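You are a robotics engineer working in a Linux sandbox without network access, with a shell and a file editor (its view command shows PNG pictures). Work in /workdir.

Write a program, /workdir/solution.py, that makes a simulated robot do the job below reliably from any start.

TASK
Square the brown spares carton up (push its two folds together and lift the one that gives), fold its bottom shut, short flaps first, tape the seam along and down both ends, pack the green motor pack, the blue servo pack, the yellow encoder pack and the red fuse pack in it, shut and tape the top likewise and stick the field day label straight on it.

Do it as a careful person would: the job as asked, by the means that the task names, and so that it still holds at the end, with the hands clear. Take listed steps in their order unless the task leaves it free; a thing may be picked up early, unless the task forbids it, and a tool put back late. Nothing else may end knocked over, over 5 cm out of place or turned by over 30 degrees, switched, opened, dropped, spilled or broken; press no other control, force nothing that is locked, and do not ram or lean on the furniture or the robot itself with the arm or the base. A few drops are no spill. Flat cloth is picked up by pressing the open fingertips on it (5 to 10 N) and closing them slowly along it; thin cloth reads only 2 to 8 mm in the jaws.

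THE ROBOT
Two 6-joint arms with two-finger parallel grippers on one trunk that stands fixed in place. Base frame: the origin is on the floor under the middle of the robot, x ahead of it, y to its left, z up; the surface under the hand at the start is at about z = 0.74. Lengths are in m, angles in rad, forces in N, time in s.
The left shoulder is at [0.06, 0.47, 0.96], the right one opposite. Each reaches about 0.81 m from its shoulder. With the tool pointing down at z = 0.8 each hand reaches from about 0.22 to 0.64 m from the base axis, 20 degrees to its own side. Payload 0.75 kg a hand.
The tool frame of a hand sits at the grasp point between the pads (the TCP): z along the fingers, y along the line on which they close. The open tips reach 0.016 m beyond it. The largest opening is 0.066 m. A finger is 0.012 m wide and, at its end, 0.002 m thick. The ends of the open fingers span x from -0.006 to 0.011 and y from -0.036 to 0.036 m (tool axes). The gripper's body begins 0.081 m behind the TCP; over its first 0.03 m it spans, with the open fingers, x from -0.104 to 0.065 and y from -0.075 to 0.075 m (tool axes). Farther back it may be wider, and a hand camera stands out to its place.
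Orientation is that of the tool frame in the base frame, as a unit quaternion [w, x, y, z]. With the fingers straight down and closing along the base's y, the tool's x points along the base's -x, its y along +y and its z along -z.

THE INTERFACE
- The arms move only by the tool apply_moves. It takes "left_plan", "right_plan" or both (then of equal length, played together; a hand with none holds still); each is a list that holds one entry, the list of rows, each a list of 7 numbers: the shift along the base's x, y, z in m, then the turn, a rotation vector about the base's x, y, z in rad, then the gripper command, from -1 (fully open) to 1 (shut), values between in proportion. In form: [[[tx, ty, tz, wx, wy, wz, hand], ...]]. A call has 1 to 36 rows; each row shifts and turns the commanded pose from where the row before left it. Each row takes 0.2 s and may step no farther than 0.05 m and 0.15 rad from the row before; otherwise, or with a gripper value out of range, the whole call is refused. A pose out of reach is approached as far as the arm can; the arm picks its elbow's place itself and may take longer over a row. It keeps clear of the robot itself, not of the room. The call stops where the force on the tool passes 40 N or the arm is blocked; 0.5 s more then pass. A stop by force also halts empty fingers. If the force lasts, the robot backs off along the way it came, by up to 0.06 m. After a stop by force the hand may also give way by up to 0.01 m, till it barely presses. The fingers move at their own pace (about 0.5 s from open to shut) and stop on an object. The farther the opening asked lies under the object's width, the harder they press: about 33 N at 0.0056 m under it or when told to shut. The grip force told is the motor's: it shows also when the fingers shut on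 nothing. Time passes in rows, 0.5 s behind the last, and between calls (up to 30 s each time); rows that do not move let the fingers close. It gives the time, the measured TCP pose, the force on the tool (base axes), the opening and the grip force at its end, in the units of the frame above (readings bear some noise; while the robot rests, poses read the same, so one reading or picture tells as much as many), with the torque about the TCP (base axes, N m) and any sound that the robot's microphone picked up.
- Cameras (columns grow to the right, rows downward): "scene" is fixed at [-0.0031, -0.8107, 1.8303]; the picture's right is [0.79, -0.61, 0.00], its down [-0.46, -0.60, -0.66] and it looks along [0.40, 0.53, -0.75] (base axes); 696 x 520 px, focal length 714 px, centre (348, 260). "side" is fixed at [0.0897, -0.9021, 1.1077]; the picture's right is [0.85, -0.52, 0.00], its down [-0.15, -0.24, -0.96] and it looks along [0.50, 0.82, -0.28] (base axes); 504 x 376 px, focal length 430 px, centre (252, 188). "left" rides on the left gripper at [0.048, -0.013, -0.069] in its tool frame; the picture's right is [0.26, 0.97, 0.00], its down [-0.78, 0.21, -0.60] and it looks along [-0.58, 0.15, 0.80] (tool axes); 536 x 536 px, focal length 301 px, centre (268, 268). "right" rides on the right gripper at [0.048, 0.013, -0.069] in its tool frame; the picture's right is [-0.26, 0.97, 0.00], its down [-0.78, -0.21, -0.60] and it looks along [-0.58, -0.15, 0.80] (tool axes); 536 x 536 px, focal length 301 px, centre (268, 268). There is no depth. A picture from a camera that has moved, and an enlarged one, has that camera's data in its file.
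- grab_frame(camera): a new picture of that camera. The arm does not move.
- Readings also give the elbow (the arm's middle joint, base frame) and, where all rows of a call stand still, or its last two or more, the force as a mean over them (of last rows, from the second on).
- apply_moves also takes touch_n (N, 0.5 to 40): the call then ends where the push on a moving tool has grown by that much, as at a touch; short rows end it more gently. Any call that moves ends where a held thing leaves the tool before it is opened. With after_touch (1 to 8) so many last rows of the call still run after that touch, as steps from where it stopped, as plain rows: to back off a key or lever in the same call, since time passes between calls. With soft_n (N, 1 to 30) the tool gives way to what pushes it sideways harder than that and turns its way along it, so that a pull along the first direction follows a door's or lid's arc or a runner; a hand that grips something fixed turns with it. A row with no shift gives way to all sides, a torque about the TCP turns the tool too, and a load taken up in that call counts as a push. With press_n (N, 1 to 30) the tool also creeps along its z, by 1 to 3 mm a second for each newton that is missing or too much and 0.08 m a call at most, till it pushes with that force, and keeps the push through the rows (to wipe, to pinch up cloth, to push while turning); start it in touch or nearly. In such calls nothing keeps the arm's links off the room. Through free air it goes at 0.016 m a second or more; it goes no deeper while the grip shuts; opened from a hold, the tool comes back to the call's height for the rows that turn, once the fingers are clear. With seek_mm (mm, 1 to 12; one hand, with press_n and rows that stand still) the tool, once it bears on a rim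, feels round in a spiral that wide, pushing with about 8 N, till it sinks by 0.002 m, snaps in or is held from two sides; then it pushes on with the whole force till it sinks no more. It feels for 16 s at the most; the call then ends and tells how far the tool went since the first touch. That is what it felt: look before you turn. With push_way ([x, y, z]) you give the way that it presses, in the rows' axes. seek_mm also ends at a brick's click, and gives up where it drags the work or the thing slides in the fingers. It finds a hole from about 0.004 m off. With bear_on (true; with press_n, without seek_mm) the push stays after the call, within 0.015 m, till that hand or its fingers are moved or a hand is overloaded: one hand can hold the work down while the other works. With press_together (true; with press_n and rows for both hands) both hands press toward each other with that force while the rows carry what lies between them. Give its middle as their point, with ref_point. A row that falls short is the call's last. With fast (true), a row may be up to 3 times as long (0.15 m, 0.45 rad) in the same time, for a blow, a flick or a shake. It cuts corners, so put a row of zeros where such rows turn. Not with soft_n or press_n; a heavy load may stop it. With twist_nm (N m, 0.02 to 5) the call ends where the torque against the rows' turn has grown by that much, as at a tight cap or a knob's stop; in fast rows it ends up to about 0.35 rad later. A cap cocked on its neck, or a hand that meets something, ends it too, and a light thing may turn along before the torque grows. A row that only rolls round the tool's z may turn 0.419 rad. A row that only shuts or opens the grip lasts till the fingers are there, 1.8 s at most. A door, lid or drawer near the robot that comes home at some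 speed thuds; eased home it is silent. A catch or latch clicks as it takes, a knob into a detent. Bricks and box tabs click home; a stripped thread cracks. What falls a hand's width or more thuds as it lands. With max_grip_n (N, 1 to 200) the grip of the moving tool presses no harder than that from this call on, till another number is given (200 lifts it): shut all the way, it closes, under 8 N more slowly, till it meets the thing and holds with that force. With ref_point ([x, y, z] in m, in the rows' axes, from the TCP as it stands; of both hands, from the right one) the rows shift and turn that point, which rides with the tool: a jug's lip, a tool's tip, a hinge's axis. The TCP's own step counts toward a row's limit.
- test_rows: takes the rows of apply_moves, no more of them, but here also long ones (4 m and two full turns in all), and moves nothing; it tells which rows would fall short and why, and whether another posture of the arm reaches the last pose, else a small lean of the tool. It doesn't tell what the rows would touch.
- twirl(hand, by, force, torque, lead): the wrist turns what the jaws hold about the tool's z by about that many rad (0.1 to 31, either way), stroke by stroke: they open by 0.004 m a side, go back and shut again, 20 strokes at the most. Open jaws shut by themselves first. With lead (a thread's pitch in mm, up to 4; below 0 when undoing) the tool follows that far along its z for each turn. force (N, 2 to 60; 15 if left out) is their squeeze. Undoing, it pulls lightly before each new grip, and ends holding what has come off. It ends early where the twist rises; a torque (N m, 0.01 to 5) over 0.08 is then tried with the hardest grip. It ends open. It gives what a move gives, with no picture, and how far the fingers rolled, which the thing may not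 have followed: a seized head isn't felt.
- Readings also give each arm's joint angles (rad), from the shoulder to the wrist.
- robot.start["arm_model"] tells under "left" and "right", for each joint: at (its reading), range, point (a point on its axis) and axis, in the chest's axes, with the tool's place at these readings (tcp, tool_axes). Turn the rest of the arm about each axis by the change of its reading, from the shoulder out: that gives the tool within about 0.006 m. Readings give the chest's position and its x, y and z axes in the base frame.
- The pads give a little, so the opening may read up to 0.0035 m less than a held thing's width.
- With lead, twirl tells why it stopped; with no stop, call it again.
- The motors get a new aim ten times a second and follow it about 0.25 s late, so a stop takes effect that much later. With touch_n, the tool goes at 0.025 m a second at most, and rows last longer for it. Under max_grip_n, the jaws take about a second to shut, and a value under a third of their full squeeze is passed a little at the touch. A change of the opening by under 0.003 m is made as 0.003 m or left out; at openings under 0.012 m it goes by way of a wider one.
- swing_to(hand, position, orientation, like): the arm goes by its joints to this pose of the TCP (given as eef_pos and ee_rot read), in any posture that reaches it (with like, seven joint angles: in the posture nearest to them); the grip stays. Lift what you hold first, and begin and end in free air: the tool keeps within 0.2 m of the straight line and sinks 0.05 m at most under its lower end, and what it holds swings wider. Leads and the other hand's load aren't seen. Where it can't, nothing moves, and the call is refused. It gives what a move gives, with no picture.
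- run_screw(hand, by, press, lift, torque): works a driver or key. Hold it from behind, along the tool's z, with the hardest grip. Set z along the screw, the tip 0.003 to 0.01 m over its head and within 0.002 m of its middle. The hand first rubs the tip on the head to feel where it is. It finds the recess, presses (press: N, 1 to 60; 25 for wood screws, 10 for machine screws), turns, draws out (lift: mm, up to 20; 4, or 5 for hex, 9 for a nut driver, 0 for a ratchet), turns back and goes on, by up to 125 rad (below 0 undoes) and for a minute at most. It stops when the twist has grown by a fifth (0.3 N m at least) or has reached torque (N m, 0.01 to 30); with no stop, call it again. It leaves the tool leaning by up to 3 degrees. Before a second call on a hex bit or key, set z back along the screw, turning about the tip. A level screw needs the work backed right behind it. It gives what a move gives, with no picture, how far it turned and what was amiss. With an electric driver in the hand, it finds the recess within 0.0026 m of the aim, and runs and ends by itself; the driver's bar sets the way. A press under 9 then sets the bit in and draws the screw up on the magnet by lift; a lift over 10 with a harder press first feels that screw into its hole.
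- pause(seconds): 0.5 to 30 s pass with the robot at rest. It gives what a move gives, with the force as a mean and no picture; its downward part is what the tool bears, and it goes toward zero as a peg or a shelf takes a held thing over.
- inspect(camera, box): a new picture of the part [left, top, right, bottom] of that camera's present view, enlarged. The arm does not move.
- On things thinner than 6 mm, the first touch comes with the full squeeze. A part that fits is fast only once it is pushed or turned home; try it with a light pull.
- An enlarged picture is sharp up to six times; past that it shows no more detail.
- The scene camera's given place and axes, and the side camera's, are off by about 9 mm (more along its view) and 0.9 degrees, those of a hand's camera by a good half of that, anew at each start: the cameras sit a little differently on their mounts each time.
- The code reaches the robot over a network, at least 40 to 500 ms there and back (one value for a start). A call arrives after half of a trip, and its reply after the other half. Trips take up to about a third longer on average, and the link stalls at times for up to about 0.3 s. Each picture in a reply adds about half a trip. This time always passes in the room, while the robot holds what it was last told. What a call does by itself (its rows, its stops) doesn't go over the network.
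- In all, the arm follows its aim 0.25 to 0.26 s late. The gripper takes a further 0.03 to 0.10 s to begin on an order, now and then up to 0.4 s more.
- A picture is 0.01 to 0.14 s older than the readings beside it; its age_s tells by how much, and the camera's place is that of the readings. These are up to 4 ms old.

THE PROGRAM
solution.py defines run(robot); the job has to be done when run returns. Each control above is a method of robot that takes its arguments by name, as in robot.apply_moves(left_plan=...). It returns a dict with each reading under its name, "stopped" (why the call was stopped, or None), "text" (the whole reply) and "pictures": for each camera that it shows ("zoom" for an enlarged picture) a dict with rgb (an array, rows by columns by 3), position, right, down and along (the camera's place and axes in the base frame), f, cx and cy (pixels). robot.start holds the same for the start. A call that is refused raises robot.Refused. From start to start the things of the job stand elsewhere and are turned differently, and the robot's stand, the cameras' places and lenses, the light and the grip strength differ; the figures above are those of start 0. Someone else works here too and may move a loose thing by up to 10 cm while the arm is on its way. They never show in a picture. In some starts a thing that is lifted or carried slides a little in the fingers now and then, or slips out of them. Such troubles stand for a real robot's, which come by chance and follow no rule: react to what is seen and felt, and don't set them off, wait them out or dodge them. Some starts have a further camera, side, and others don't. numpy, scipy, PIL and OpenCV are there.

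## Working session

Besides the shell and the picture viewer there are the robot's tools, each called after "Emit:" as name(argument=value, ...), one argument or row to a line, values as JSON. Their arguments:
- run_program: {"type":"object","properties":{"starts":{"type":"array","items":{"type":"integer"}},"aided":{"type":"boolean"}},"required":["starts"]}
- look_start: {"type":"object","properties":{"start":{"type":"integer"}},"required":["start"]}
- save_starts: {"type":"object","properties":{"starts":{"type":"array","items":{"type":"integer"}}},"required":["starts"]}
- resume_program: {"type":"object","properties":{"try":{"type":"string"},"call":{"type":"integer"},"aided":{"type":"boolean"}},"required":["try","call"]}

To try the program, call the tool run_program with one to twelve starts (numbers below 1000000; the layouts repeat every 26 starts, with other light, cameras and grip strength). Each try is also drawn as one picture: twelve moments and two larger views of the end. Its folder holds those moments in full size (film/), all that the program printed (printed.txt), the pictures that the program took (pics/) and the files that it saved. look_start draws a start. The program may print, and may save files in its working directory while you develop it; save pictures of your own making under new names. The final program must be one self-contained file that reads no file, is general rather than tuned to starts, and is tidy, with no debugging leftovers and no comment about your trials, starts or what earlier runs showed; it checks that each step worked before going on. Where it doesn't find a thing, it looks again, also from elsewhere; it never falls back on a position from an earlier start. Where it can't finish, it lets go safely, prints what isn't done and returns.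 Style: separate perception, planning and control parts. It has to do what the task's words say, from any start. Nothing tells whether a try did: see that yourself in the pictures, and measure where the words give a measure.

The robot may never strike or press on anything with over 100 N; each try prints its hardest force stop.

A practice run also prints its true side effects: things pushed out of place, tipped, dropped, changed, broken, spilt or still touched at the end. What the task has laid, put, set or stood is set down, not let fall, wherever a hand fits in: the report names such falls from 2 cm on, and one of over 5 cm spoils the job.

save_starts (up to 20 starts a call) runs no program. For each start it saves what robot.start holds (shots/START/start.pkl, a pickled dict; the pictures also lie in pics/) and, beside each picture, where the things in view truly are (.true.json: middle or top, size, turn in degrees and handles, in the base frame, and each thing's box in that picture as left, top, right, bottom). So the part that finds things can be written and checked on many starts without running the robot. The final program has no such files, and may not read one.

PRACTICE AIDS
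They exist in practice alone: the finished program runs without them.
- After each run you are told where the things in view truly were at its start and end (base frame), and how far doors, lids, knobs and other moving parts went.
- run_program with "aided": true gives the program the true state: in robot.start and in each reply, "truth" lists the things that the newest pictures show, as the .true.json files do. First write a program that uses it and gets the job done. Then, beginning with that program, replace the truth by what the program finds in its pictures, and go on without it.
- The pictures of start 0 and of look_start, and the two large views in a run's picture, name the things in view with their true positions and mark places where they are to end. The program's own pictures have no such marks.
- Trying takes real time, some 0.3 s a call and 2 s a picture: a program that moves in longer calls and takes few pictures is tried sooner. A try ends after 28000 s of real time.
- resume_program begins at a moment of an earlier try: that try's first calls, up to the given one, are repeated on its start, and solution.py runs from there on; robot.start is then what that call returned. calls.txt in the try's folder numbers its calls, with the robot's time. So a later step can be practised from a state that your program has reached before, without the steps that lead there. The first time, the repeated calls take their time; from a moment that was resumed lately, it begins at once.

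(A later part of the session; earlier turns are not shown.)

```bash
cd /workdir; cat src/e_moves.py src/b_things.py
```

```text
# ======================================================================
# Planning: the paths on which the hands work on the things. Angles given as plain numbers are in degrees.
# ======================================================================

MAX_GAP = 0.066
TIP = vec(0.0025, 0, 0.016)  # the point between the fingertips, in the tool frame
CAMERA, CAMERA_AIM = vec(0.048, 0, -0.069), 31  # where a hand's camera sits, and how far off the tool's z it sees best


def tip_at(R, point):
    return Pose(point - R @ TIP, R)


def lean(toward, tilt):
    """The tool's axes when it leans back from upright toward a direction; the jaws close across that direction."""
    way, c, s = heading(bearing(toward)), math.cos(rad(tilt)), math.sin(rad(tilt))
    return axes_zx(-s * way - c * Z, c * way - s * Z)


def watching(target, toward, distance, slant):
    """The pose from which a hand's camera looks at a target, standing off toward a direction."""
    eye = target - distance * lean(toward, slant)[:, 2]
    R = lean(toward, slant - CAMERA_AIM)
    return Pose(eye - R @ CAMERA, R)


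# For the left hand (the right one mirrors it): its place, the point of the table that it points at, and its roll.
SURVEY = (((0.36, 0.34, 1.08), (0.38, 0.33), 0), ((0.25, 0.35, 1.05), (0.45, 0.3), -30),
          ((0.3, 0.2, 1.15), (0.58, 0), 0), ((0.36, 0.14, 1.12), (0.42, -0.12), 0),
          ((0.4, 0.18, 1.1), (0.4, 0.14), 0), ((0.5, 0.22, 0.98), (0.56, 0.08), 0),
          ((0.5, 0.32, 1.0), (0.42, 0.12), -70), ((0.42, 0.12, 0.95), (0.44, 0.05), -110),
          ((0.34, 0.13, 0.97), (0.5, 0.16), -60), ((0.28, 0.28, 0.96), (0.44, 0.15), 70),
          ((0.44, 0.15, 1.0), (0.38, 0.1), 100), ((0.46, 0.4, 1.04), (0.45, 0.2), 120),
          ((0.36, 0.55, 1.08), (0.44, 0.58), 20), ((0.45, 0.58, 1.06), (0.45, 0.6), -60))


def surveying(side, shoulder):
    """Poses from which a hand's camera sees the table from many sides; the two hands keep out of each other's way."""
    poses, mirror = [], vec(1, SIGN[side], 1)
    for place, target, roll in SURVEY[::SIGN[side]]:
        way = mirror * (vec(*target, TABLE) - place)
        poses.append(Pose(mirror * place, turn(way, SIGN[side] * rad(roll))
                          @ axes_zx(way, (shoulder - mirror * place) * (1, 1, 0))))
    return poses


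def dragging(start, goal, spot, shoulder, tilt, force=6):
    """Fingertips pressed on a spot of the flat carton take it from one place to another."""
    frames = [start.middle.toward(goal.middle, k) for k in np.linspace(0, 1, 5)]
    toward = frames[2].inv()(shoulder) - spot
    poses = [frame * tip_at(lean(toward, tilt), spot + Z * 0.009) for frame in frames]
    pulls = [0.5 * force * unit(b.p - a.p + 1e-6) for a, b in zip(poses, poses[1:])]
    return ([poses[0].shifted(Z * 0.09), poses[0].shifted(Z * 0.012), poses[0].pushing(-Z * force)]
            + [pose.pushing(pull - Z * force) for pose, pull in zip(poses[1:], pulls)]
            + [poses[-1].shifted(Z * 0.012), poses[-1].shifted(Z * 0.09)])


def at_fold(frame, side, x, z, tilt=40, inward=0.0, down=0.0):
    """Shut fingers that point at one of the lying carton's two outer folds."""
    way = SIGN[side] * frame.R[:, 0]
    R = axes_zy(way * math.tan(rad(tilt)) - Z, -frame.R[:, 0])
    return tip_at(R, frame((x, 0, z))).pushing(inward * way - down * Z)


def at_rising_fold(frame, angle, inward=0.0, down=0.0, outside=0.0, above=0.0):
    x, z = vec(LONG / 2 + outside, 0.002 + above) + SHORT * heading(rad(angle))[:2]
    return at_fold(frame, "right", x, z, 40 - 0.3 * min(angle, 60), inward, down)


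FOLD_PUSH = {2: 21, 8: 21, 15: 17, 30: 12, 50: 7, 70: 4, 90: 3}  # the force with which the fold is pushed at each angle
OVERBEND = (100, 112, 125, 134)
STOP_AT_FOLD = -LONG / 2 - 0.006  # where the left fingers stand, for the carton to be pushed against
BESIDE_FOLDS = {"left": -LONG / 2 - 0.022, "right": LONG / 2 + SHORT + 0.022}


def squaring(frame):
    """The outline of both hands' moves in squaring the carton up."""
    paths = {side: [at_fold(frame, side, x, z) for z in (0.1, 0.004)] for side, x in BESIDE_FOLDS.items()}
    paths["left"] += [at_fold(frame, "left", STOP_AT_FOLD, 0.004)] + leaving_fold(frame)
    paths["right"] += [at_rising_fold(frame, angle) for angle in (2, 30, 60, 90) + OVERBEND]
    return paths


def leaving_fold(frame):
    return [at_fold(frame, "left", -0.13, 0.035), at_fold(frame, "left", -0.26, 0.14)]


def holding_top_wall(frame, x):
    """The left fingers keep the squared carton down, so far from its middle."""
    return [at_fold(frame, "left", -0.22, SHORT + 0.04), at_fold(frame, "left", x, SHORT + 0.03, 55),
            at_fold(frame, "left", x, SHORT + 0.003, 55, down=2)]


def clamp_axis(carton):
    """The line on which both hands hold the carton between them: the y axis of this frame."""
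    if isinstance(carton, Sleeve):
        return carton.middle * flat_pose(0, 0, carton.rise[2] / 2 + BOARD, math.pi / 2)
    return carton.frame.shifted(Z * (0.095 if carton.inverted else 0.084))


def fork(side, axis, roll, out=0.0, force=0.0, tilt=13, skew=0):
    """Fingertips on one end of the carton; the y axis of the frame runs from hand to hand."""
    way = SIGN[side] * axis.R[:, 1]
    R = turn(axis.R[:, 1], rad(roll)) @ turn(Z, rad(skew)) @ lean(way, 90 - tilt * math.cos(rad(roll)))
    return tip_at(R, axis.p + way * (END + out)).pushing(-force * way)


def carried(start, goal, lift):
    """The line between the hands on its way at a height over the table (0 in sliding), with the part of the way done."""
    ends = [Pose((*end.p[:2], TABLE + lift), end.R) if lift else end for end in (start, goal)]
    return [(ends[0].toward(ends[1], done), done) for done in np.linspace(0, 1, 9)]


def carrying(side, start, goal, roll, lift, force, first, tilt, skew, over):
    """One hand's part in moving the carton between both hands, rolling it over on the way or else sliding it."""
    def pose(axis, done, out=0.0, push=0.0, up=0.0):
        return fork(side, axis.shifted(Z * up), first + done * roll, out, push, tilt, skew)

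    return ([pose(start, 0, 0.04, up=over), pose(start, 0, 0.022, up=0.01), pose(start, 0, 0.003), pose(start, 0, 0, force)]
            + [pose(axis, done, 0, force) for axis, done in carried(start, goal, lift)]
            + [pose(goal, 1, 0, force, -0.002), pose(goal, 1, 0.022, up=0.01), pose(goal, 1, 0.04, up=over)])


def on_flap(carton, way, angle, radius, off, shift=0.0):
    """A point by the flap that hinges toward a direction: so far from the hinge and off its outer face; and its normal."""
    short = abs(way @ carton.frame.R[:, 1]) > 0.5
    hinge = carton.frame((0, shift, carton.hinge - INSET * short)) + way * ((END if short else SIDE) - BOARD / 2)
    c, s = math.cos(rad(angle)), math.sin(rad(angle))
    normal = c * way + s * Z
    return hinge + radius * (c * Z - s * way) + off * normal, normal


# The paths on the flaps have two poses on the way in and three on the way out. The hand leans by so much more than usual.


def folding_short(carton, side, more):
    """Bends a short flap far into the carton, so that it stays down. The hand rights itself to clear the hinge.

    The light carton follows fingertips that slide on it. So they keep to one spot near the flap's edge till it is level,
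    and then take a new one nearer the hinge.
    """
    way = SIGN[side] * carton.frame.R[:, 1]

    def pose(angle, radius, force=0.0):
        point, normal = on_flap(carton, way, angle, radius, 0.005)
        return tip_at(lean(way, np.interp(angle, (100, 150), (31, 15)) + more), point).pushing(-force * normal)

    start = pose(min(math.degrees(carton.flaps[SIDES.index(side)]), 0) - 20, 0.06)
    return ([start.shifted(Z * 0.08), start]
            + [pose(angle, 0.06, min(angle / 4, 4)) for angle in np.linspace(0, 90, 7)]
            + [pose(65, 0.06), pose(45, 0.06), pose(45, 0.036)]
            + [pose(angle, 0.036, 7) for angle in np.linspace(66, 156, 7)]
            + [pose(100, 0.036), pose(55, 0.036), pose(55, 0.036).shifted(Z * 0.09)])


def folding_long(carton, side, more):
    """Folds a long flap down: the left hand the far one, the right hand the near one.

    The leaning fingers cross, so that they meet the flaps' edges right opposite each other and don't turn the carton.
    """
    way = SIGN[side] * carton.frame.R[:, 0]
    R = lean(SIGN[side] * carton.frame.R[:, 1], 45 + 10 * SIGN[side] + more)
    first, depth = min(math.degrees(carton.flaps[2 + SIDES.index(side)]), 0) - 8, 0.017 - 0.002 * SIGN[side]

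    def pose(angle, force=0.0):
        edge, _ = on_flap(carton, way, angle, FLAP, 0, 0.05 - SIGN[side] * CROSS)
        c, s = math.cos(rad(max(angle, 0))), math.sin(rad(max(angle, 0)))
        return tip_at(R, edge + (0.019 * s + 0.01 * c) * way + (0.006 * s - depth * c) * Z).pushing(
            -force * (c * way + s * Z))

    start = pose(first).shifted(way * 0.014)
    return ([start.shifted(Z * 0.07), start]
            + [pose(angle, np.interp(angle, (first, 45), (1, 5))) for angle in np.linspace(first, 90, 10)]
            + [pose(70), pose(30), pose(30).shifted(Z * 0.06)])


CROSS = 0.018


def spread_angle(carton):
    """How far the long flaps are bent outward: for a hand to fit between them, and at the top to reach into the carton."""
    return 28 if carton.inverted else 85


def spreading(carton, side, more):
    """Bends a long flap outward. The hand keeps high till it is past the short flap."""
    way, widest = SIGN[side] * carton.frame.R[:, 0], spread_angle(carton)

    def pose(angle, force=0.0):
        point, normal = on_flap(carton, way, -angle, np.interp(angle, (0, 35, 70), (0.056, 0.061, 0.056)), -0.004,
                                0.068 - SIGN[side] * 0.02)
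        tilt = np.interp(angle, (20, 70), (39, 49)) if side == "left" else 25
        return tip_at(lean(SIGN[side] * carton.frame.R[:, 1], tilt + more), point).pushing(force * normal)

    start, end = pose(-max(math.degrees(carton.flaps[2 + SIDES.index(side)]), 0)).shifted(-way * 0.015), pose(widest / 2 - 15)
    return ([start.shifted(Z * 0.07), start]
            + [pose(angle, np.interp(angle, (0, 25), (1.5, 5))) for angle in np.linspace(0, widest, 6)]
            + [pose(0.7 * widest), end, end.shifted(Z * 0.08)])


def holding_flaps(carton):
    """The open left fingers press both long flaps flat."""
    pose = carton.frame * tip_at(lean(heading(rad(75)), 55), vec(0, 0.04, carton.top + 0.005))
    return [pose.shifted(Z * 0.12), pose.shifted(Z * 0.05), pose.pushing(-Z * 12)]


def holding_aside(carton):
    """The shut left fingers keep the far flap down, beside the tape's way."""
    pose = carton.frame * tip_at(lean(heading(rad(52)), 62), vec(0.05, 0.05, carton.top + 0.005))
    return [pose.shifted(Z * 0.035), pose.shifted(Z * 0.003), pose.pushing(-Z * 9)]


def gun_grip(tilt=31):
    """The right hand's pose in the gun's frame."""
    return Pose((-0.037, -0.018, -0.008), lean(-X, tilt))


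def sagged(grip, times=1.0):
    """The grip once the lifted gun has sagged in the jaws."""
    return grip.toward(Pose((0.005, -0.002, 0.001), turn(Y, rad(6))).inv() * grip, times)


def fetching(pose):
    """The way down to the lying gun."""
    return [pose.shifted(Z * 0.17), pose.shifted(Z * 0.055), pose]


GUN_TAIL = vec(-0.135, -0.018, 0)


def upright_across(point, across, sign, tilt):
    """A hand whose jaws close along a level line, one way round or the other, tilted about that line."""
    return Pose(point, turn(across, rad(tilt)) @ axes_zy(-Z, sign * across))


def on_handle(gun, ahead, sign, tilt, sideways):
    """A hand on the handle of the gun, whichever way up that lies; so far ahead of its tail."""
    point = np.maximum(gun.frame(GUN_TAIL + X * ahead), (-9, -9, TABLE + 0.021 + 0.0004 * abs(sideways)))
    return upright_across(point, gun.frame.R[:, 1 if gun.up else 2], sign, tilt).turned(turn(gun.frame.R[:, 0], rad(sideways)))


# The paths that set a fallen gun right have three poses to the grip, and two away from it.


def toppling(frame, angle):
    """The turn by which a gun that stands on edge tips over toward lying as it should."""
    fall = -unit(frame.R[:, 2] * (1, 1, 0))
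    return Pose().turned(turn(cross(Z, fall), rad(angle)), vec(*frame(GUN_HUB)[:2], TABLE) + GUN_LEVEL * fall)


def towing(gun, taken, place):
    """The gun is dragged to a place; one that stands on edge is tipped over there."""
    poses = [(gun.frame.toward(place, k) * gun.frame.inv() * taken).shifted(Z * 0.004) for k in np.linspace(0, 1, 6)]
    poses += [toppling(place, angle) * poses[-1] for angle in (24, 48) if gun.up == 0]
    drawn = descent(poses[-1], 0.05)[0]
    return descent(taken, 0.13) + poses + [drawn, drawn.shifted(Z * 0.09)]


def hoisting(taken, place, sign, tilts, shoulder):
    """The gun is lifted by its tail till it hangs, and is laid down at a place, roller first. It pivots in the jaws."""
    def over_place(x, z):
        return upright_across(place((x, GUN_TAIL[1], z)), place.R[:, 1], sign, np.interp(z, (0.05, 0.25), tilts))

    length, out = 0.284, (taken.p - shoulder) * (1, 1, 0)
    arc = [over_place(0.02 - length * math.sin(angle), length * math.cos(angle) - GUN_LEVEL)
           for angle in np.radians((8, 22, 40, 60))] + [over_place(GUN_TAIL[0], 0)]
    return (descent(taken, 0.13) + [taken.shifted(Z * 0.34 - unit(out) * max(norm(out) - 0.45, 0)), arc[0].shifted(Z * 0.085)]
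            + arc + descent(arc[-1], 0.13)[1::-1])


# The roller's way over the carton: its place along the seam and over the top, the gun's slope, and the forces with
# which it presses along the seam and down. The hand rests between these runs.
NEAR, FAR = -END - ROLLER_RADIUS, END + ROLLER_RADIUS
TAPE_RUNS = {
    "come": ((NEAR - 0.03, 0.04, 62, 0, 0), (NEAR - 0.018, -0.053, 70, 0, 0)),
    "meet near end": ((NEAR, -0.053, 70, 5, 0),),
    "climb": ((NEAR, -0.015, 68, 5, 0), (NEAR, 0, 66, 3, -2), (NEAR + 0.004, 0.02, 63, 0, -2), (0.015 - END, 0.02, 60, 1, 0),
              (0.018 - END, ROLLER_RADIUS, 60, 0, 8), (-0.05, ROLLER_RADIUS, 60, 0, 8)),
    "run": ((0.04, ROLLER_RADIUS, 45, 0, 8), (0.098, ROLLER_RADIUS, 30, 0, 8)),
    "round": ((0.108, ROLLER_RADIUS, 25, 0, 4), (END + 0.003, 0.011, 25, 0, 1), (FAR + 0.007, 0.004, 25, 0, 0),
              (FAR + 0.007, -0.011, 25, 0, 0)),
    "meet far end": ((FAR, -0.011, 25, -4, 1),),
    "cut": ((FAR, -0.025, 26, -4, 1), (FAR, -0.05, 36, -4, 1), (FAR, -0.056, 55, -4, 1)),
    "cut deeper": ((FAR, -0.059, 61, -5, 1),),
    "cut deepest": ((FAR, -0.062, 67, -6, 1),),
    "draw off": ((FAR + 0.01, -0.067, 58, 0, 0), (FAR + 0.025, -0.05, 55, 0, 0)),
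    "leave": ((FAR + 0.028, 0.03, 55, 0, 0), (0.05, 0.07, 60, 0, 0), (-0.15, 0.06, 60, 0, 0))}


def taping(carton, grip, runs=TAPE_RUNS):
    """The right hand's path for these runs of a taping."""
    seam = carton.frame.R[:, 1]

    def pose(place, height, slope, forward, down):
        roller, (c, s, _) = carton.frame((0, place, carton.top + height)), heading(rad(slope))
        R = axes_zx(-carton.frame.R[:, 0], -c * seam - s * Z)
        return (Pose(roller - R @ GUN_ROLLER, R) * grip).pushing(forward * seam - down * Z, roller)

    return [pose(*point) for run in runs for point in TAPE_RUNS[run]]


def pack_grip(size, tilt=8):
    """The hand's pose in a pack's frame: the jaws close along its y, and the hand leans toward its x."""
    return tip_at(lean(X, tilt), Z * (size[2] / 2 - 0.016))


# The packs go in two stacks in the middle of the carton, where the short flaps pass them. For each: how far its middle
# is from the seam, and how far it may be off along the seam.
LAYOUT = {"green": (0.029, 0.005), "blue": (0.031, 0.014), "yellow": (0.033, 0.01), "red": (0.036, 0.014)}


def stowed(carton, name, sizes):
    """A pack's frame as the hand lets go of it in the carton, and the block of the room that it then has to lie in.

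    It goes on the lower stack. On the floor it lies along the seam and goes in tilted, for the hand to clear the wall;
    on top it lies across.
    """
    levels = {1: FLOOR, -1: FLOOR}
    for other in itertools.takewhile(name.__ne__, PACKS):
        levels[min(levels, key=levels.get)] += sizes[other][2]
    half, size, (across, play) = min(levels, key=levels.get), sizes[name], LAYOUT[name]
    on_top = levels[half] > FLOOR
    lying = carton.frame * flat_pose(half * across, 0, levels[half] + size[2] / 2, rad(180 if on_top else -90))
    tilt = 0.0 if on_top else rad(10)
    return (lying.turned(turn(carton.frame.R[:, 1], -half * tilt)).shifted(Z * tilt * size[1] / 2),
            Block(lying, size + 2 * (vec(0.011, play, 0.009) if on_top else vec(play, 0.011, 0.009))))


def descent(pose, height=0.09):
    """The way down to a pose along the tool's own axis."""
    return [pose.shifted(-pose.R[:, 2] * height), pose.shifted(-pose.R[:, 2] * 0.03), pose]


def label_grip(pitch, flip, skew=0):
    """The hand's pose in the label's frame as it pinches the free end."""
    R = turn(Z, rad(skew)) @ axes_zx(vec(1, 0, -math.tan(rad(pitch))), flip * Y)
    return tip_at(R, vec(0.018 - LABEL[0] / 2, 0, -0.003))


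def label_place(carton, side):
    """Where a hand lays the label: on the near flap, with the free end toward itself."""
    return carton.frame * flat_pose(-0.032, 0, carton.top, -SIGN[side] * math.pi / 2)


def peeling(label, flip, skew):
    """Three poses to the label's free end, and three away with it."""
    pose = label * label_grip(20, flip, skew)
    back = -unit(pose.R[:, 2] * (1, 1, 0))
    return ([pose.shifted(0.05 * back + 0.1 * Z), pose.shifted(0.04 * back), pose]
            + [pose.shifted(label.R @ vec(-x, 0, z)) for x, z in ((0.03, 0.015), (0.08, 0.06), (0.08, 0.14))])


def laying(place, flip, skew):
    """Four poses lower the hanging label so that its far end lands first; in three more the fingers draw off it."""
    R = label_grip(35, flip, skew).R

    def pose(height, back=0.0):
        return place * tip_at(R, vec(LABEL[0] / 2 - math.sqrt(0.075 ** 2 - min(height, 0.05) ** 2) - back, 0, height))

    return [pose(0.1), pose(0.055), pose(0.03), pose(0.004), pose(0.006, 0.02), pose(0.015, 0.05), pose(0.08, 0.09)]


def dabbing(place, x, tilt):
    """Parted fingertips press the label on, leaning toward its far end."""
    pose = place * tip_at(lean(X, tilt), X * x)
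    return [pose.shifted(Z * 0.015), pose.pushing(-Z * 8), pose.shifted(Z * 0.015)]


# ======================================================================
# The things of the job
# ======================================================================

TABLE = 0.74


class Block:
    """A box with its middle at a pose."""

    SIGNS = np.array(list(itertools.product((-0.5, 0.5), repeat=3)))

    def __init__(self, pose, size):
        self.pose, self.size = pose, np.array(size, float)

    @classmethod
    def spanning(cls, frame, *ranges):
        return cls(frame * Pose(np.mean(ranges, 1)), np.ptp(ranges, 1))

    def corners(self):
        return self.pose(self.SIGNS * self.size)

    def blocks(self):
        return [self]

    def pieces(self):
        return [self.corners()]

    def surface(self):
        """Points all over its faces."""
        steps = np.stack(np.meshgrid(*(np.linspace(-0.5, 0.5, 2 + int(s / 0.035)) for s in self.size)), -1)
        return self.pose(steps[np.abs(steps).max(-1) == 0.5] * self.size)

    def spun(self, quarters):
        """The same box, with its frame turned about z."""
        return Block(self.pose * flat_pose(0, 0, 0, quarters * math.pi / 2), self.size[[quarters % 2, 1 - quarters % 2, 2]])

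    def hides(self, eye, points):
        """Which points lie behind the box as seen from the eye."""
        start, ways = self.pose.inv()(eye), (points - eye) @ self.pose.R + 1e-12
        crossings = np.array([(sign * self.size / 2 - start) / ways for sign in (1, -1)])
        enters, leaves = crossings.min(0).max(-1), crossings.max(0).min(-1)
        return (enters < np.minimum(leaves, 0.985)) & (leaves > 0)

    def distance(self, points):
        """How far points are outside the box; negative inside."""
        beyond = np.abs(self.pose.inv()(points)) - self.size / 2
        return np.linalg.norm(np.maximum(beyond, 0), axis=-1) + np.minimum(beyond.max(-1), 0)


def standing_on(level, size, x, y, yaw):
    return Block(flat_pose(x, y, level + size[2] / 2, yaw), size)


def drum(frame, x, y, radius, low, high):
    """Points round an upright cylinder."""
    return frame([vec(x, y, z) + radius * heading(k * math.pi / 12) for k in range(24) for z in (low, high)])


PACKS = {"green": (0.096, 0.042, 0.040), "blue": (0.062, 0.046, 0.034),
         "yellow": (0.054, 0.048, 0.038), "red": (0.066, 0.038, 0.024)}

# The carton: its walls between the creases, and its flaps. The short flaps hinge a little nearer the middle.
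LONG, SHORT, TALL, FLAP, BOARD = 0.22, 0.15, 0.102, 0.075, 0.0035
INSET, FLOOR = 0.004, 2 * BOARD
STAY = 0.6  # the part of a bend that stays in a crease
FLAT = 0.03  # the angle of the short walls as it comes
END, SIDE = LONG / 2 + BOARD, SHORT / 2 + BOARD  # from the standing carton's middle to its outer faces


class Sleeve:
    """The lying carton, with its short walls raised by an angle.

    Its frame is on the table under the long wall that lies on it: x runs to the fold that lifts, y to the top end.
    """

    def __init__(self, frame, angle=FLAT):
        self.frame, self.angle = frame, angle
        self.rise = SHORT * vec(math.cos(angle), 0, math.sin(angle))
        self.middle = frame * Pose(X * self.rise[0] / 2)

    @classmethod
    def flat(cls, x, y, yaw):
        return cls(flat_pose(x, y, TABLE, yaw) * Pose(-X * SHORT / 2))

    def pieces(self):
        """The corners of its walls and of its flaps."""
        half = LONG / 2 + BOARD * math.sin(self.angle)
        return [self.frame([vec(x, y, z) + k * self.rise for x in (-length, length) for y in (-width, width)
                            for z in (0, 2 * BOARD + 0.001) for k in (0, 1)])
                for length, width in ((half, TALL / 2), (half - 0.003, TALL / 2 + FLAP - 0.001))]

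    def blocks(self):
        across = (-TALL / 2 - FLAP, TALL / 2 + FLAP)
        return ([Block.spanning(self.frame * Pose(k * self.rise), (-END, END), across, (0, 2 * BOARD)) for k in (0, 1)]
                + [Block.spanning(self.frame * Pose((x, 0, BOARD), turn(Y, -self.angle)), (0, SHORT), across, (-BOARD, BOARD))
                   for x in (-LONG / 2, LONG / 2)])


SHORT_FLAPS, LONG_FLAPS = [0, 1], [2, 3]


class Carton:
    """The standing carton. Its frame is on the table under its middle: x across the seam, y along it.

    The upper flaps' angles (0 upright, a quarter turn shut) are those at +y, -y, +x and -x. The flaps whose numbers are
    in unsure have been bent since they were last seen.
    """

    def __init__(self, frame, inverted, flaps, unsure=()):
        self.frame, self.inverted, self.flaps, self.unsure = frame, inverted, np.array(flaps, float), unsure
        self.hinge = TALL + (FLAP if inverted else BOARD / 2)
        self.top = self.hinge + BOARD / 2

    def moved(self, frame):
        return Carton(frame, self.inverted, self.flaps, self.unsure)

    def folded(self, *degrees):
        return Carton(self.frame, self.inverted, np.radians(degrees))

    def bent(self, flaps, angle):
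        """The carton with these flaps taken to be at an angle, till they are seen."""
        return Carton(self.frame, self.inverted, np.where(np.isin(range(4), flaps), angle, self.flaps),
                      sorted({*self.unsure, *flaps}))

    def holds(self, block):
        return bool(self.blocks()[0].distance(block.pose.p) < 0)

    def blocks(self):
        """Its body, and its upper flaps."""
        parts = [Block.spanning(self.frame, (-SIDE, SIDE), (-END, END), (0, self.hinge))]
        for k, angle in enumerate(self.flaps):
            reach, width, height = (END, SHORT, self.hinge - INSET) if k < 2 else (SIDE, LONG, self.hinge)
            hinge = (self.frame * flat_pose(0, 0, height, rad((90, -90, 0, 180)[k]))
                     * Pose((reach - BOARD / 2, 0, 0), turn(Y, -angle)))
            parts.append(Block.spanning(hinge, (-BOARD / 2, BOARD / 2), (-width / 2, width / 2), (0, FLAP)))
        return parts

    def pieces(self):
        return [block.corners() for block in self.blocks()]


# The tape gun in its own frame, as it lies: x from the handle to the roller, z up along the roll's axis.
GUN_LEVEL = 0.029
GUN_WEIGHT, GUN_BALANCE = 4.5, vec(0.025, 0.005, 0)
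GUN_HUB = vec(0.0345, 0.008, 0)
GUN_ROLLER, ROLLER_RADIUS = vec(0.1415, -0.0505, 0), 0.012

# How it can rest on the table: as it should, upside down, on its roll, and on its roller.
GUN_RESTS = [Pose(Z * height, turn(Y, -rad(pitch)) @ turn(X, rad(roll))) * Pose(-GUN_HUB)
             for height, pitch, roll in ((GUN_LEVEL, 0, 0), (GUN_LEVEL, 0, 180), (0.054, 21, -90), (0.057, 7, 90))]


class Gun:
    def __init__(self, frame):
        self.frame = frame
        self.handle = Block.spanning(frame, (-0.153, -0.027), (-0.0265, -0.008), (-0.017, 0.017))
        self.up = round(frame.R[2, 2])  # 1 as it should lie, 0 on edge, -1 upside down

    def roll(self):
        """The roll of tape; upside down, the part that the side plate leaves in view."""
        points = drum(Pose(), *GUN_HUB[:2], 0.054, -0.024, 0.024)
        return self.frame(points[(points[:, 1] > 0.02) | (self.up >= 0)])

    def blocks(self):
        return [self.handle, Block.spanning(self.frame, (-0.03, 0.088), (-0.046, 0.062), (-0.029, 0.029)),
                Block.spanning(self.frame, (0.08, 0.154), (-0.063, -0.02), (-0.029, 0.029))]

    def pieces(self):
        """Its red parts."""
        return [drum(self.frame, *GUN_HUB[:2], 0.0365, 0.026, 0.027), self.handle.corners()]


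# The label in its own frame: x runs from its free end to the end that sticks on the feeder.
LABEL = (0.093, 0.062, 0.0)
FEEDER_HEIGHT = 0.075


class Feeder:
    def __init__(self, frame):
        self.frame = frame  # that of the label which it offers

    def blocks(self):
        return [Block.spanning(self.frame, (-0.022, 0.096), (-0.045, 0.045), (-FEEDER_HEIGHT, 0)),
                Block.spanning(self.frame, (-LABEL[0] / 2, 0), (-LABEL[1] / 2, LABEL[1] / 2), (-0.035, 0))]

    def pieces(self):
        return [Block(self.frame, LABEL).corners()]


# Each thing has blocks, which cover it, and convex pieces, which show in its colour.
COLOURS = {**{name: name for name in PACKS}, "carton": "brown", "gun": "red", "feeder": "white"}
TITLES = {**{name: name + " pack" for name in PACKS}, "carton": "carton", "gun": "tape gun", "feeder": "label"}


def middle(thing):
    return np.concatenate(thing.pieces()).mean(0)
```

```bash
cd /workdir; sed -n 1,400p src/f_plan.py
```

```text
# ======================================================================
# Planning: room, reach and places. A margin of 1 is ample; under 0 a move can't be made.
# ======================================================================

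SAFE_LEVEL = TABLE + 0.32
STAND = Block.spanning(Pose(), (-0.3, 0.17), (-0.7, 0.7), (0, 0.85))
MIDDLE = vec(0.36, 0.02, TABLE)  # where both hands reach the table well
GIVE = 0.004  # m by which a hand aims beyond its place for each newton that it exerts

# Balls (x, y, z, radius) that cover a shut finger and the rest of a hand, in the tool frame.
FINGER_BALLS = np.array([(0.002, 0.001, 0.012, 0.004), (0, 0.005, -0.005, 0.008), (0, 0.01, -0.028, 0.015),
                         (0, 0.014, -0.055, 0.022)])
HAND_BALLS = np.array([(0, -0.055, -0.095, 0.022), (0, 0, -0.095, 0.03), (0, 0.055, -0.095, 0.022), (0, 0, -0.14, 0.04),
                       (0, 0, -0.2, 0.04), (0.05, 0, -0.08, 0.026), (-0.08, 0, -0.125, 0.03)])


def outline(*things):
    """Tiny balls all over things."""
    points = np.concatenate([block.surface() for thing in things for block in thing.blocks()])
    return np.column_stack([points, np.full(len(points), 0.001)])


def swept(balls, poses):
    return np.concatenate([np.column_stack([pose(balls[:, :3]), balls[:, 3]]) for pose in poses])


def apart(balls, others):
    distances = np.linalg.norm(balls[:, None, :3] - others[None, :, :3], axis=2)
    return float((distances - balls[:, 3:] - others[:, 3]).min())


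def distance_from(block, balls):
    """How far a block is from the nearest of the balls."""
    return float((block.distance(balls[:, :3]) - balls[:, 3]).min())


def choose(options, margins, purpose):
    """Of (cost, option) pairs, the option whose least margin is best for its cost."""
    best, choice = -math.inf, None
    for cost, option in sorted(options, key=lambda pair: pair[0]):
        least = 1.0
        if least - cost <= best:
            break
        for margin in margins(option):
            least = min(least, margin)
            if least <= max(0.0, best + cost):
                break
        else:
            best, choice = least - cost, option
    if choice is None:
        raise Trouble("there is no room or no reach to " + purpose)
    return choice


def places(xs, ys, yaws):
    """Frames on the table, on a grid given by (first, last, step) three times; the turn is in degrees."""
    ranges = [np.arange(first, last + step / 2, step) for first, last, step in (xs, ys, yaws)]
    return [flat_pose(x, y, TABLE, rad(yaw)) for x, y, yaw in itertools.product(*ranges)]


def effort(a, b):
    """The cost of moving a thing between two frames."""
    return norm((b.p - a.p)[:2]) + 0.2 * abs(wrap(b.yaw - a.yaw))


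Move = collections.namedtuple("Move", "paths gap")  # each hand's waypoints, and the jaws' gap


class Grasp(collections.namedtuple("Grasp", "side block grip gap")):
    """A hand's move onto a pack; the grip is its pose in the frame of the pack's block."""

    @property
    def paths(self):
        return {self.side: descent(self.block.pose * self.grip)}


class GunGrasp(collections.namedtuple("GunGrasp", "frame grip")):
    """The right hand's move onto the lying gun, whose frame this is."""

    side, gap = "right", 0.052

    @property
    def paths(self):
        return {"right": fetching(self.frame * self.grip)}


# A move that sets the fallen gun right, with the jaws' gap on its handle and the gun as it then lies.
Righting = collections.namedtuple("Righting", "paths gap pinch gun")


class Labelling(collections.namedtuple("Labelling", "side label flip skew tilt")):
    """A hand's move onto the label, with its grip and the lean of the other hand as it presses the label on."""

    gap = 0.03

    @property
    def paths(self):
        return {self.side: peeling(self.label, self.flip, self.skew)}


class World:
    """What is known to stand where."""

    def __init__(self, edge, things, clutter_points):
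        self.edge, self.things, self.clutter = edge, things, cKDTree(clutter_points)
        self.lifted = None  # the name of a thing that a hand has taken from its place
        self.packed = {}  # the blocks of the packs that are done with, in the carton's frame

    def but(self, name, thing):
        """The world as it would be with a thing elsewhere."""
        other = copy.copy(self)
        other.things = {**self.things, name: thing}
        return other

    def clearance(self, balls, without=()):
        points = balls[:, :3]
        distance = self.clutter.query(points, distance_upper_bound=0.12)[0] - 0.004
        blocks = [block for name, thing in self.things.items() if name not in (*without, self.lifted)
                  for block in thing.blocks()]
        for block in blocks + [STAND]:
            distance = np.minimum(distance, block.distance(points))
        return float((distance - balls[:, 3]).min())

    def room_inside(self, balls):
        """The margin for reaching into the open carton. The fingers may brush its walls."""
        carton = self.things["carton"]
        body, *flaps = carton.blocks()
        shaft = Block(body.pose, body.size + (0.016, 0.016, 1))
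        low = balls[balls[:, 2] < TABLE + carton.hinge]
        packs = [Block(carton.frame * block.pose, block.size) for block in self.packed.values()]
        return min([float(np.min(-shaft.distance(low[:, :3]) - low[:, 3], initial=1))]
                   + [distance_from(block, balls) + 0.012 for block in flaps]
                   + [distance_from(block, balls) + 0.009 for block in packs]) / 0.015

    def room(self, balls, without=()):
        over_table = 1.0 if "table" in without else (balls[:, 2] - balls[:, 3] - TABLE).min() / 0.005
        return min(over_table, (self.clearance(balls, without) - 0.003) / 0.022)


class Planner:
    def __init__(self, models, world):
        self.models, self.world = models, world

    def with_carton(self, carton):
        return Planner(self.models, self.world.but("carton", carton))

    def balls(self, side, poses, gap, held=None):
        """Balls that cover a hand, what it holds (balls in the tool frame) and its forearm, at all these poses."""
        model, finger = self.models[side], FINGER_BALLS + (0, gap / 2, 0, 0)
        hand = np.concatenate([finger, finger * (1, -1, 1, 1), HAND_BALLS] + ([] if held is None else [held]))
        wrists = np.array([pose.p - model.hand * pose.R[:, 2] for pose in poses])
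        elbows = model.elbows(wrists)
        forearm = np.concatenate([wrists + k * (elbows - wrists) for k in (0.2, 0.4, 0.6, 0.8, 1.0)])
        return np.concatenate([swept(hand, poses), np.column_stack([forearm, np.full(len(forearm), 0.035)])])

    def margins(self, move, without=(), held=None):
        for side, path in move.paths.items():
            yield self.models[side].rate(path)[0]
        for side, path in move.paths.items():
            yield self.world.room(self.balls(side, along(path), move.gap, held), without)
            aims = [pose.shifted(GIVE * pose.load[:3]) for pose in path]
            yield distance_from(STAND, self.balls(side, aims, move.gap)) / 0.025

    def route(self, side, here, goal, gap, held, others, heavy):
        """Joint angles to pass through on a clear way to a goal; others are the balls of the other arm."""
        model = self.models[side]

        def lowered(k):
            """The posture a part of the way along in which what the hand holds is no higher than it has to be."""
            q = np.add(here, k * np.subtract(goal, here))
            q[4] = math.copysign(max(abs(q[4]), BENT), q[4])
            point = model.chain(here)[0].toward(model.chain(goal)[0], k).p
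            for point[2] in np.arange(TABLE + 0.07, SAFE_LEVEL + 0.1, 0.02):
                for _ in range(3):
                    for solution in model.solve(Pose(point, model.chain(q)[0].R))[:1]:
                        q[:3] = solution[:3]
                if clearance(tuple(q), tuple(q)) > 0.04:
                    break
            return tuple(q)

        def retreats(q):
            """Postures higher up and nearer the shoulder, each as a list of one stop; and the empty list."""
            pose = model.chain(q)[0]
            rise, inward = max(SAFE_LEVEL - pose.p[2], 0), unit((model.shoulder - pose.p) * (1, 1, 0))
            tracks = [model.follow(along([pose, pose.shifted(up * Z + back * inward)]), q)
                      for up, back in ((rise / 2, 0.02), (rise, 0.04), (rise + 0.08, 0.08), (rise, 0.18))]
            return [[]] + [[tuple(track[-1])] for track in tracks
                           if track is not None and model.room(track) > 0.05 and (track[:, 4] * q[4]).min() > 0]

        @functools.cache
        def clearance(a, b):
            track = np.concatenate([np.linspace(c, d, 2 + int(np.abs(d - c).max() / 0.08))
                                    for c, d in itertools.pairwise(model.stops(a, b))])
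            balls = self.balls(side, [model.chain(q)[0] for q in track], gap, held)
            return min(self.world.clearance(balls), apart(balls, others) - 0.01, (balls[:, 2] - balls[:, 3]).min() - TABLE)

        here, goal, home = tuple(here), tuple(goal), tuple(model.solve(self.home(side))[0])
        ends = min(clearance(here, here), clearance(goal, goal))
        floor, ample = min(0.0, ends - 0.006), min(0.03, ends - 0.002)
        ways = [[here] + up + aside + over + [goal] for up in retreats(here) for aside in ([], [home]) for over in retreats(goal)]
        options = [(0.02 * len(way) + 0.02 * np.abs(np.diff(way, axis=0)).max(1).sum(), way) for way in ways]
        if heavy and np.abs(np.subtract(goal, here)).max() > 0.8:
            options.append((-0.5, [here, *map(lowered, np.linspace(0, 1, 7)[1:-1]), goal]))
        way = choose(options, lambda way: ((clearance(*leg) - floor) / (ample - floor) for leg in zip(way, way[1:])),
                     "move the %s hand" % side)
        return np.array(way[1:])

    def home(self, side):
        return Pose((0.33, SIGN[side] * 0.36, SAFE_LEVEL), lean(vec(-1, SIGN[side] * 0.4, 0), 10))

    def watch(self, side, target, distance, toward, slant):
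        """A move to where a hand's camera sees a target well, from about this bearing, distance and slant."""
        options = [(0.01 * abs(steeper) + 0.004 * abs(aside) + 2 * more,
                    Move({side: [watching(target, heading(toward + rad(aside)), distance + more, slant - steeper)]}, MAX_GAP))
                   for steeper in (20, 10, 0, -10, -20) for aside in (-30, 0, 30) for more in (0, 0.06, 0.15)]

        def margins(move):
            yield from self.margins(move)
            yield (self.world.clearance(self.balls(side, move.paths[side], MAX_GAP)) - 0.02) / 0.03

        return choose(options, margins, "look with the %s hand" % side)

    # ---- the flat carton

    def drag(self, start, goal):
        """The move that takes the flat carton to a goal: by the right hand alone where it needn't turn."""
        def paths(side, spots):
            shoulder = self.models[side].shoulder
            for spot in (vec(x, y, 0) for x, y in spots):
                ends = [start.middle(spot), goal.middle(spot)]
                reach = max(norm((end - shoulder)[:2]) for end in ends)
                if reach < 0.66 and min(end[0] for end in ends) > self.world.edge + 0.02:
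                    path = dragging(start, goal, spot, shoulder, float(np.interp(reach, (0.57, 0.63), (5, 16))))
                    yield spot, functools.cache(lambda path=path: min(
                        self.margins(Move({side: path}, 0.03), ("carton", *PACKS)))), path

        if abs(wrap(goal.frame.yaw - start.frame.yaw)) < rad(4):
            options = [(norm(spot), ([margin], {"right": path}))
                       for spot, margin, path in paths("right", itertools.product((-0.06, 0, 0.06), repeat=2))]
        else:
            spots = list(itertools.product((-0.165, -0.11, 0, 0.11, 0.165), (-0.105, 0, 0.105)))
            options = [(3 * (0.4 - norm(a - b)), ([left_margin, right_margin], {"left": left, "right": right}))
                       for (a, left_margin, left), (b, right_margin, right)
                       in itertools.product(paths("left", spots), paths("right", spots))
                       if norm(a - b) > 0.24 and min(l.p[1] - r.p[1] for l, r in zip(left, right)) > 0.1]
        return Move(choose(options, lambda option: (margin() for margin in option[0]), "drag the carton")[1], 0.03)

    def sliding_room(self, start, goal):
        balls = swept(outline(Sleeve.flat(0, 0, 0)) - (0, 0, TABLE, 0), along([start.middle, goal.middle], 0.02, 0.1))
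        return self.world.room(balls, ("carton", "table", *PACKS))

    def squaring_margins(self, frame):
        yield (frame.p[0] - self.world.edge - 0.075) / 0.03
        yield from self.margins(Move(squaring(frame), 0), ("carton", "table", *PACKS))
        leaning = [Sleeve(frame * Pose(-0.01 * X), rad(angle)) for angle in (22, 45, 68, 90, 112, 135)]
        yield self.world.room(outline(Sleeve(frame), *leaning), ("carton", "table", *PACKS))

    def squaring_place(self, flat, staying):
        """Where the flat carton is best squared up, with this favour for where it lies."""
        options = [(-staying, flat)]
        for place in places((0.34, 0.5, 0.02), (-0.32, -0.14, 0.02), (-100, -60, 5)):
            cost, straight = 1.5 * effort(flat.middle, place), abs(wrap(place.yaw - flat.frame.yaw)) < rad(4)
            options.append((cost - 0.1 * straight, Sleeve.flat(*place.p[:2], flat.frame.yaw if straight else place.yaw)))
        return choose(options, lambda option: self.squaring_margins(option.frame), "square the carton")

    def stripping(self, frame):
        """The left hand's path onto the squared carton, as near to the right hand as it reaches."""
        return choose([(-10 * x, holding_top_wall(frame, x)) for x in (0, -0.03, -0.06, -0.09)],
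                      lambda path: [3 * self.models["left"].rate(path)[0]], "hold the carton down")

    def way(self, flat, goal):
        """The places through which the flat carton is dragged to a goal, turning it a part of the way at a time."""
        if goal is flat:
            return [flat]
        angle = wrap(goal.frame.yaw - flat.frame.yaw)
        turns = math.ceil((abs(angle) - rad(4)) / rad(35))
        spots = [tuple(place.p[:2]) for place in places((0.32, 0.5, 0.02), (-0.32, -0.12, 0.02), (0, 0, 1))]
        first, last = (0, *flat.middle.p[:2]), (turns, *goal.middle.p[:2])

        @functools.cache
        def at(stop):
            lying = Sleeve.flat(*stop[1:], flat.frame.yaw + angle * stop[0] / max(turns, 1))
            return lying, min(1.0, (stop[1] - self.world.edge - 0.07) / 0.03, self.sliding_room(lying, lying))

        queue, reached = [(0.0, [first])], set()
        while queue:
            cost, stops = heapq.heappop(queue)
            stop = stops[-1]
            if stop in reached:
                continue
            if len(stops) > 1:
                (before, had), (lying, has) = at(stops[-2]), at(stop)
                if self.sliding_room(before, lying) < min(had, has, 0.3) - 0.1 or not self.can(self.drag, before, lying):
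                    continue
            if stop == last:
                return [at(stop)[0] for stop in stops]
            reached.add(stop)
            onward = [(stop[0] + 1, *spot) for spot in spots + [last[1:]] if math.dist(spot, stop[1:]) < 0.07]
            for step in ([last] if stop[0] == turns else onward) + [(0, *spot) for spot in spots if stop == first]:
                if step == last or at(step)[1] > 0.1:
                    heapq.heappush(queue, (cost + 0.25 - 0.1 * at(step)[1] + math.dist(step[1:], stop[1:]), stops + [step]))
        raise Trouble("there is no room to turn the flat carton")

    @staticmethod
    def can(plan, *arguments):
        try:
            plan(*arguments)
        except Trouble:
            return False
        return True

    # ---- the carton between both hands

    def both_ends(self, start, goal, roll, lift, gap, without):
        """Both hands' move between two axes of the carton, and its margin. Shut fingers may meet the ends askew.

        Steep fingers hold badly, so they are the last choice for lifting.
        """
        def margins(paths):
            return self.margins(Move(paths, gap), ("carton", *without))

        force = 10 if self.world.packed else 8
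        styles = list(itertools.product((0, 20, -20, 40, -40), (13, 17, 24, 30, 36), [0], [0.17]) if roll else
                      itertools.product([0], (17, 35, 56), [0] if gap else (0, 20, -20, 40, -40), (0.17, 0.09)))
        paths = {side: choose([(0.005 * abs(aside + skew) + 0.05 * tilt * bool(roll) - over,
                                carrying(side, start, goal, roll, lift, force, first + aside, tilt, skew, over))
                               for first in (0, 180) for aside, tilt, skew, over in styles],
                              lambda path: margins({side: path}), "carry the carton") for side in SIDES}
        return Move(paths, gap), min(margins(paths))

    def rolling(self, carton, goal, rolls, without=()):
        """The move that rolls the carton over to an axis by one of these angles, clear of what stands round; and its margin."""
        start = clamp_axis(carton)
        balls = swept(outline(carton), [start.inv()])

        def best(roll):
            rooms = {lift: self.world.room(swept(balls, [axis * Pose(R=turn(Y, rad(done * roll))) for axis, done
                                                         in carried(start, goal, lift)]), ("carton", "table", *without))
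                     for lift in (0.16, 0.19, 0.22, 0.25)}
            for lift in sorted(rooms, key=lambda lift: -min(rooms[lift], 0.6)):
                with contextlib.suppress(Trouble):
                    move, margin = self.both_ends(start, goal, roll, lift, 0.045, without)
                    return move, min(margin, 0.3 + rooms[lift])
            return None, -1.0

        return choose([(0.0, best(roll)) for roll in rolls], lambda option: option[1:], "roll the carton over")

    def sliding(self, carton, frame):
        """The move that slides the standing carton to a frame, and its margin."""
        axes = clamp_axis(carton), clamp_axis(carton.moved(frame))
        with contextlib.suppress(Trouble):
            return self.both_ends(*axes, 0, 0, 0.045, ())
        move, margin = self.both_ends(*axes, 0, 0, 0, ())
        return move, 0.3 * margin

    def on_flaps(self, bending, carton):
        """Both hands' move on two flaps."""
        return Move({side: choose([(0.03 * abs(more), bending(carton, side, more)) for more in (0, 2, 4, -7, -14)],
                                  lambda path: [2 * self.models[side].rate(path)[0]], "fold a flap") for side in SIDES},
                    0.04 if bending is folding_short else 0)

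    def work_moves(self, carton):
        """All that the hands do at the standing carton: the moves, each with what is held in it."""
        yield Move({"left": holding_flaps(carton) + holding_aside(carton)}, MAX_GAP), None
        for grip in (gun_grip(), sagged(gun_grip(), 1.3)):
            yield Move({"right": taping(carton, grip)}, 0.02), swept(outline(Gun(Pose())), [grip.inv()])
        yield self.on_flaps(folding_short, carton), None
        yield self.on_flaps(spreading, carton), None
        yield self.on_flaps(folding_long, carton.folded(0, 0, *[-STAY * spread_angle(carton)] * 2)), None
        if not carton.inverted:
            for name, size in PACKS.items():
                yield Move({"right": descent(stowed(carton, name, PACKS)[0] * pack_grip(size), 0.2)}, MAX_GAP), None

    def work_margins(self, frame):
        cartons = [Carton(frame, inverted, (0, 0, 0, 0)) for inverted in (True, False)]
        yield (cartons[1].pieces()[0][:, 0].min() - self.world.edge + 0.04) / 0.04
        yield self.world.room(outline(cartons[1].folded(0, 0, -90, -90)), ("carton", "table", *PACKS))
        try:
            for move, held in itertools.chain(*map(self.work_moves, cartons)):
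                yield from self.margins(move, ("carton", "gun", *PACKS), held)
            yield self.rolling(cartons[0], clamp_axis(cartons[1]), (180, -180), PACKS)[1] + 0.1
        except Trouble:
            yield -1.0

    def work_place(self):
        def best(*grid):
            return choose([(effort(usual, place), place) for place in places(*grid)], self.work_margins, "work on the carton")

        usual = flat_pose(0.42, -0.18, TABLE, rad(30))
        rough = best((0.34, 0.48, 0.01), (-0.24, -0.12, 0.02), (10, 40, 5))
        return best(*((value - step, value + step, step)
                      for value, step in zip((*rough.p[:2], math.degrees(rough.yaw)), (0.005, 0.01, 2.5))))

    def traffic(self, way, work):
        """Low balls that cover what the carton and the hands sweep through in the whole job."""
        lying = way[-1]
        upright = Carton(work, False, np.radians((0, 0, -90, -90)))
        moves = [(self.drag(a, b), None) for a, b in zip(way, way[1:])] + [(Move(squaring(lying.frame), 0), None)]
```

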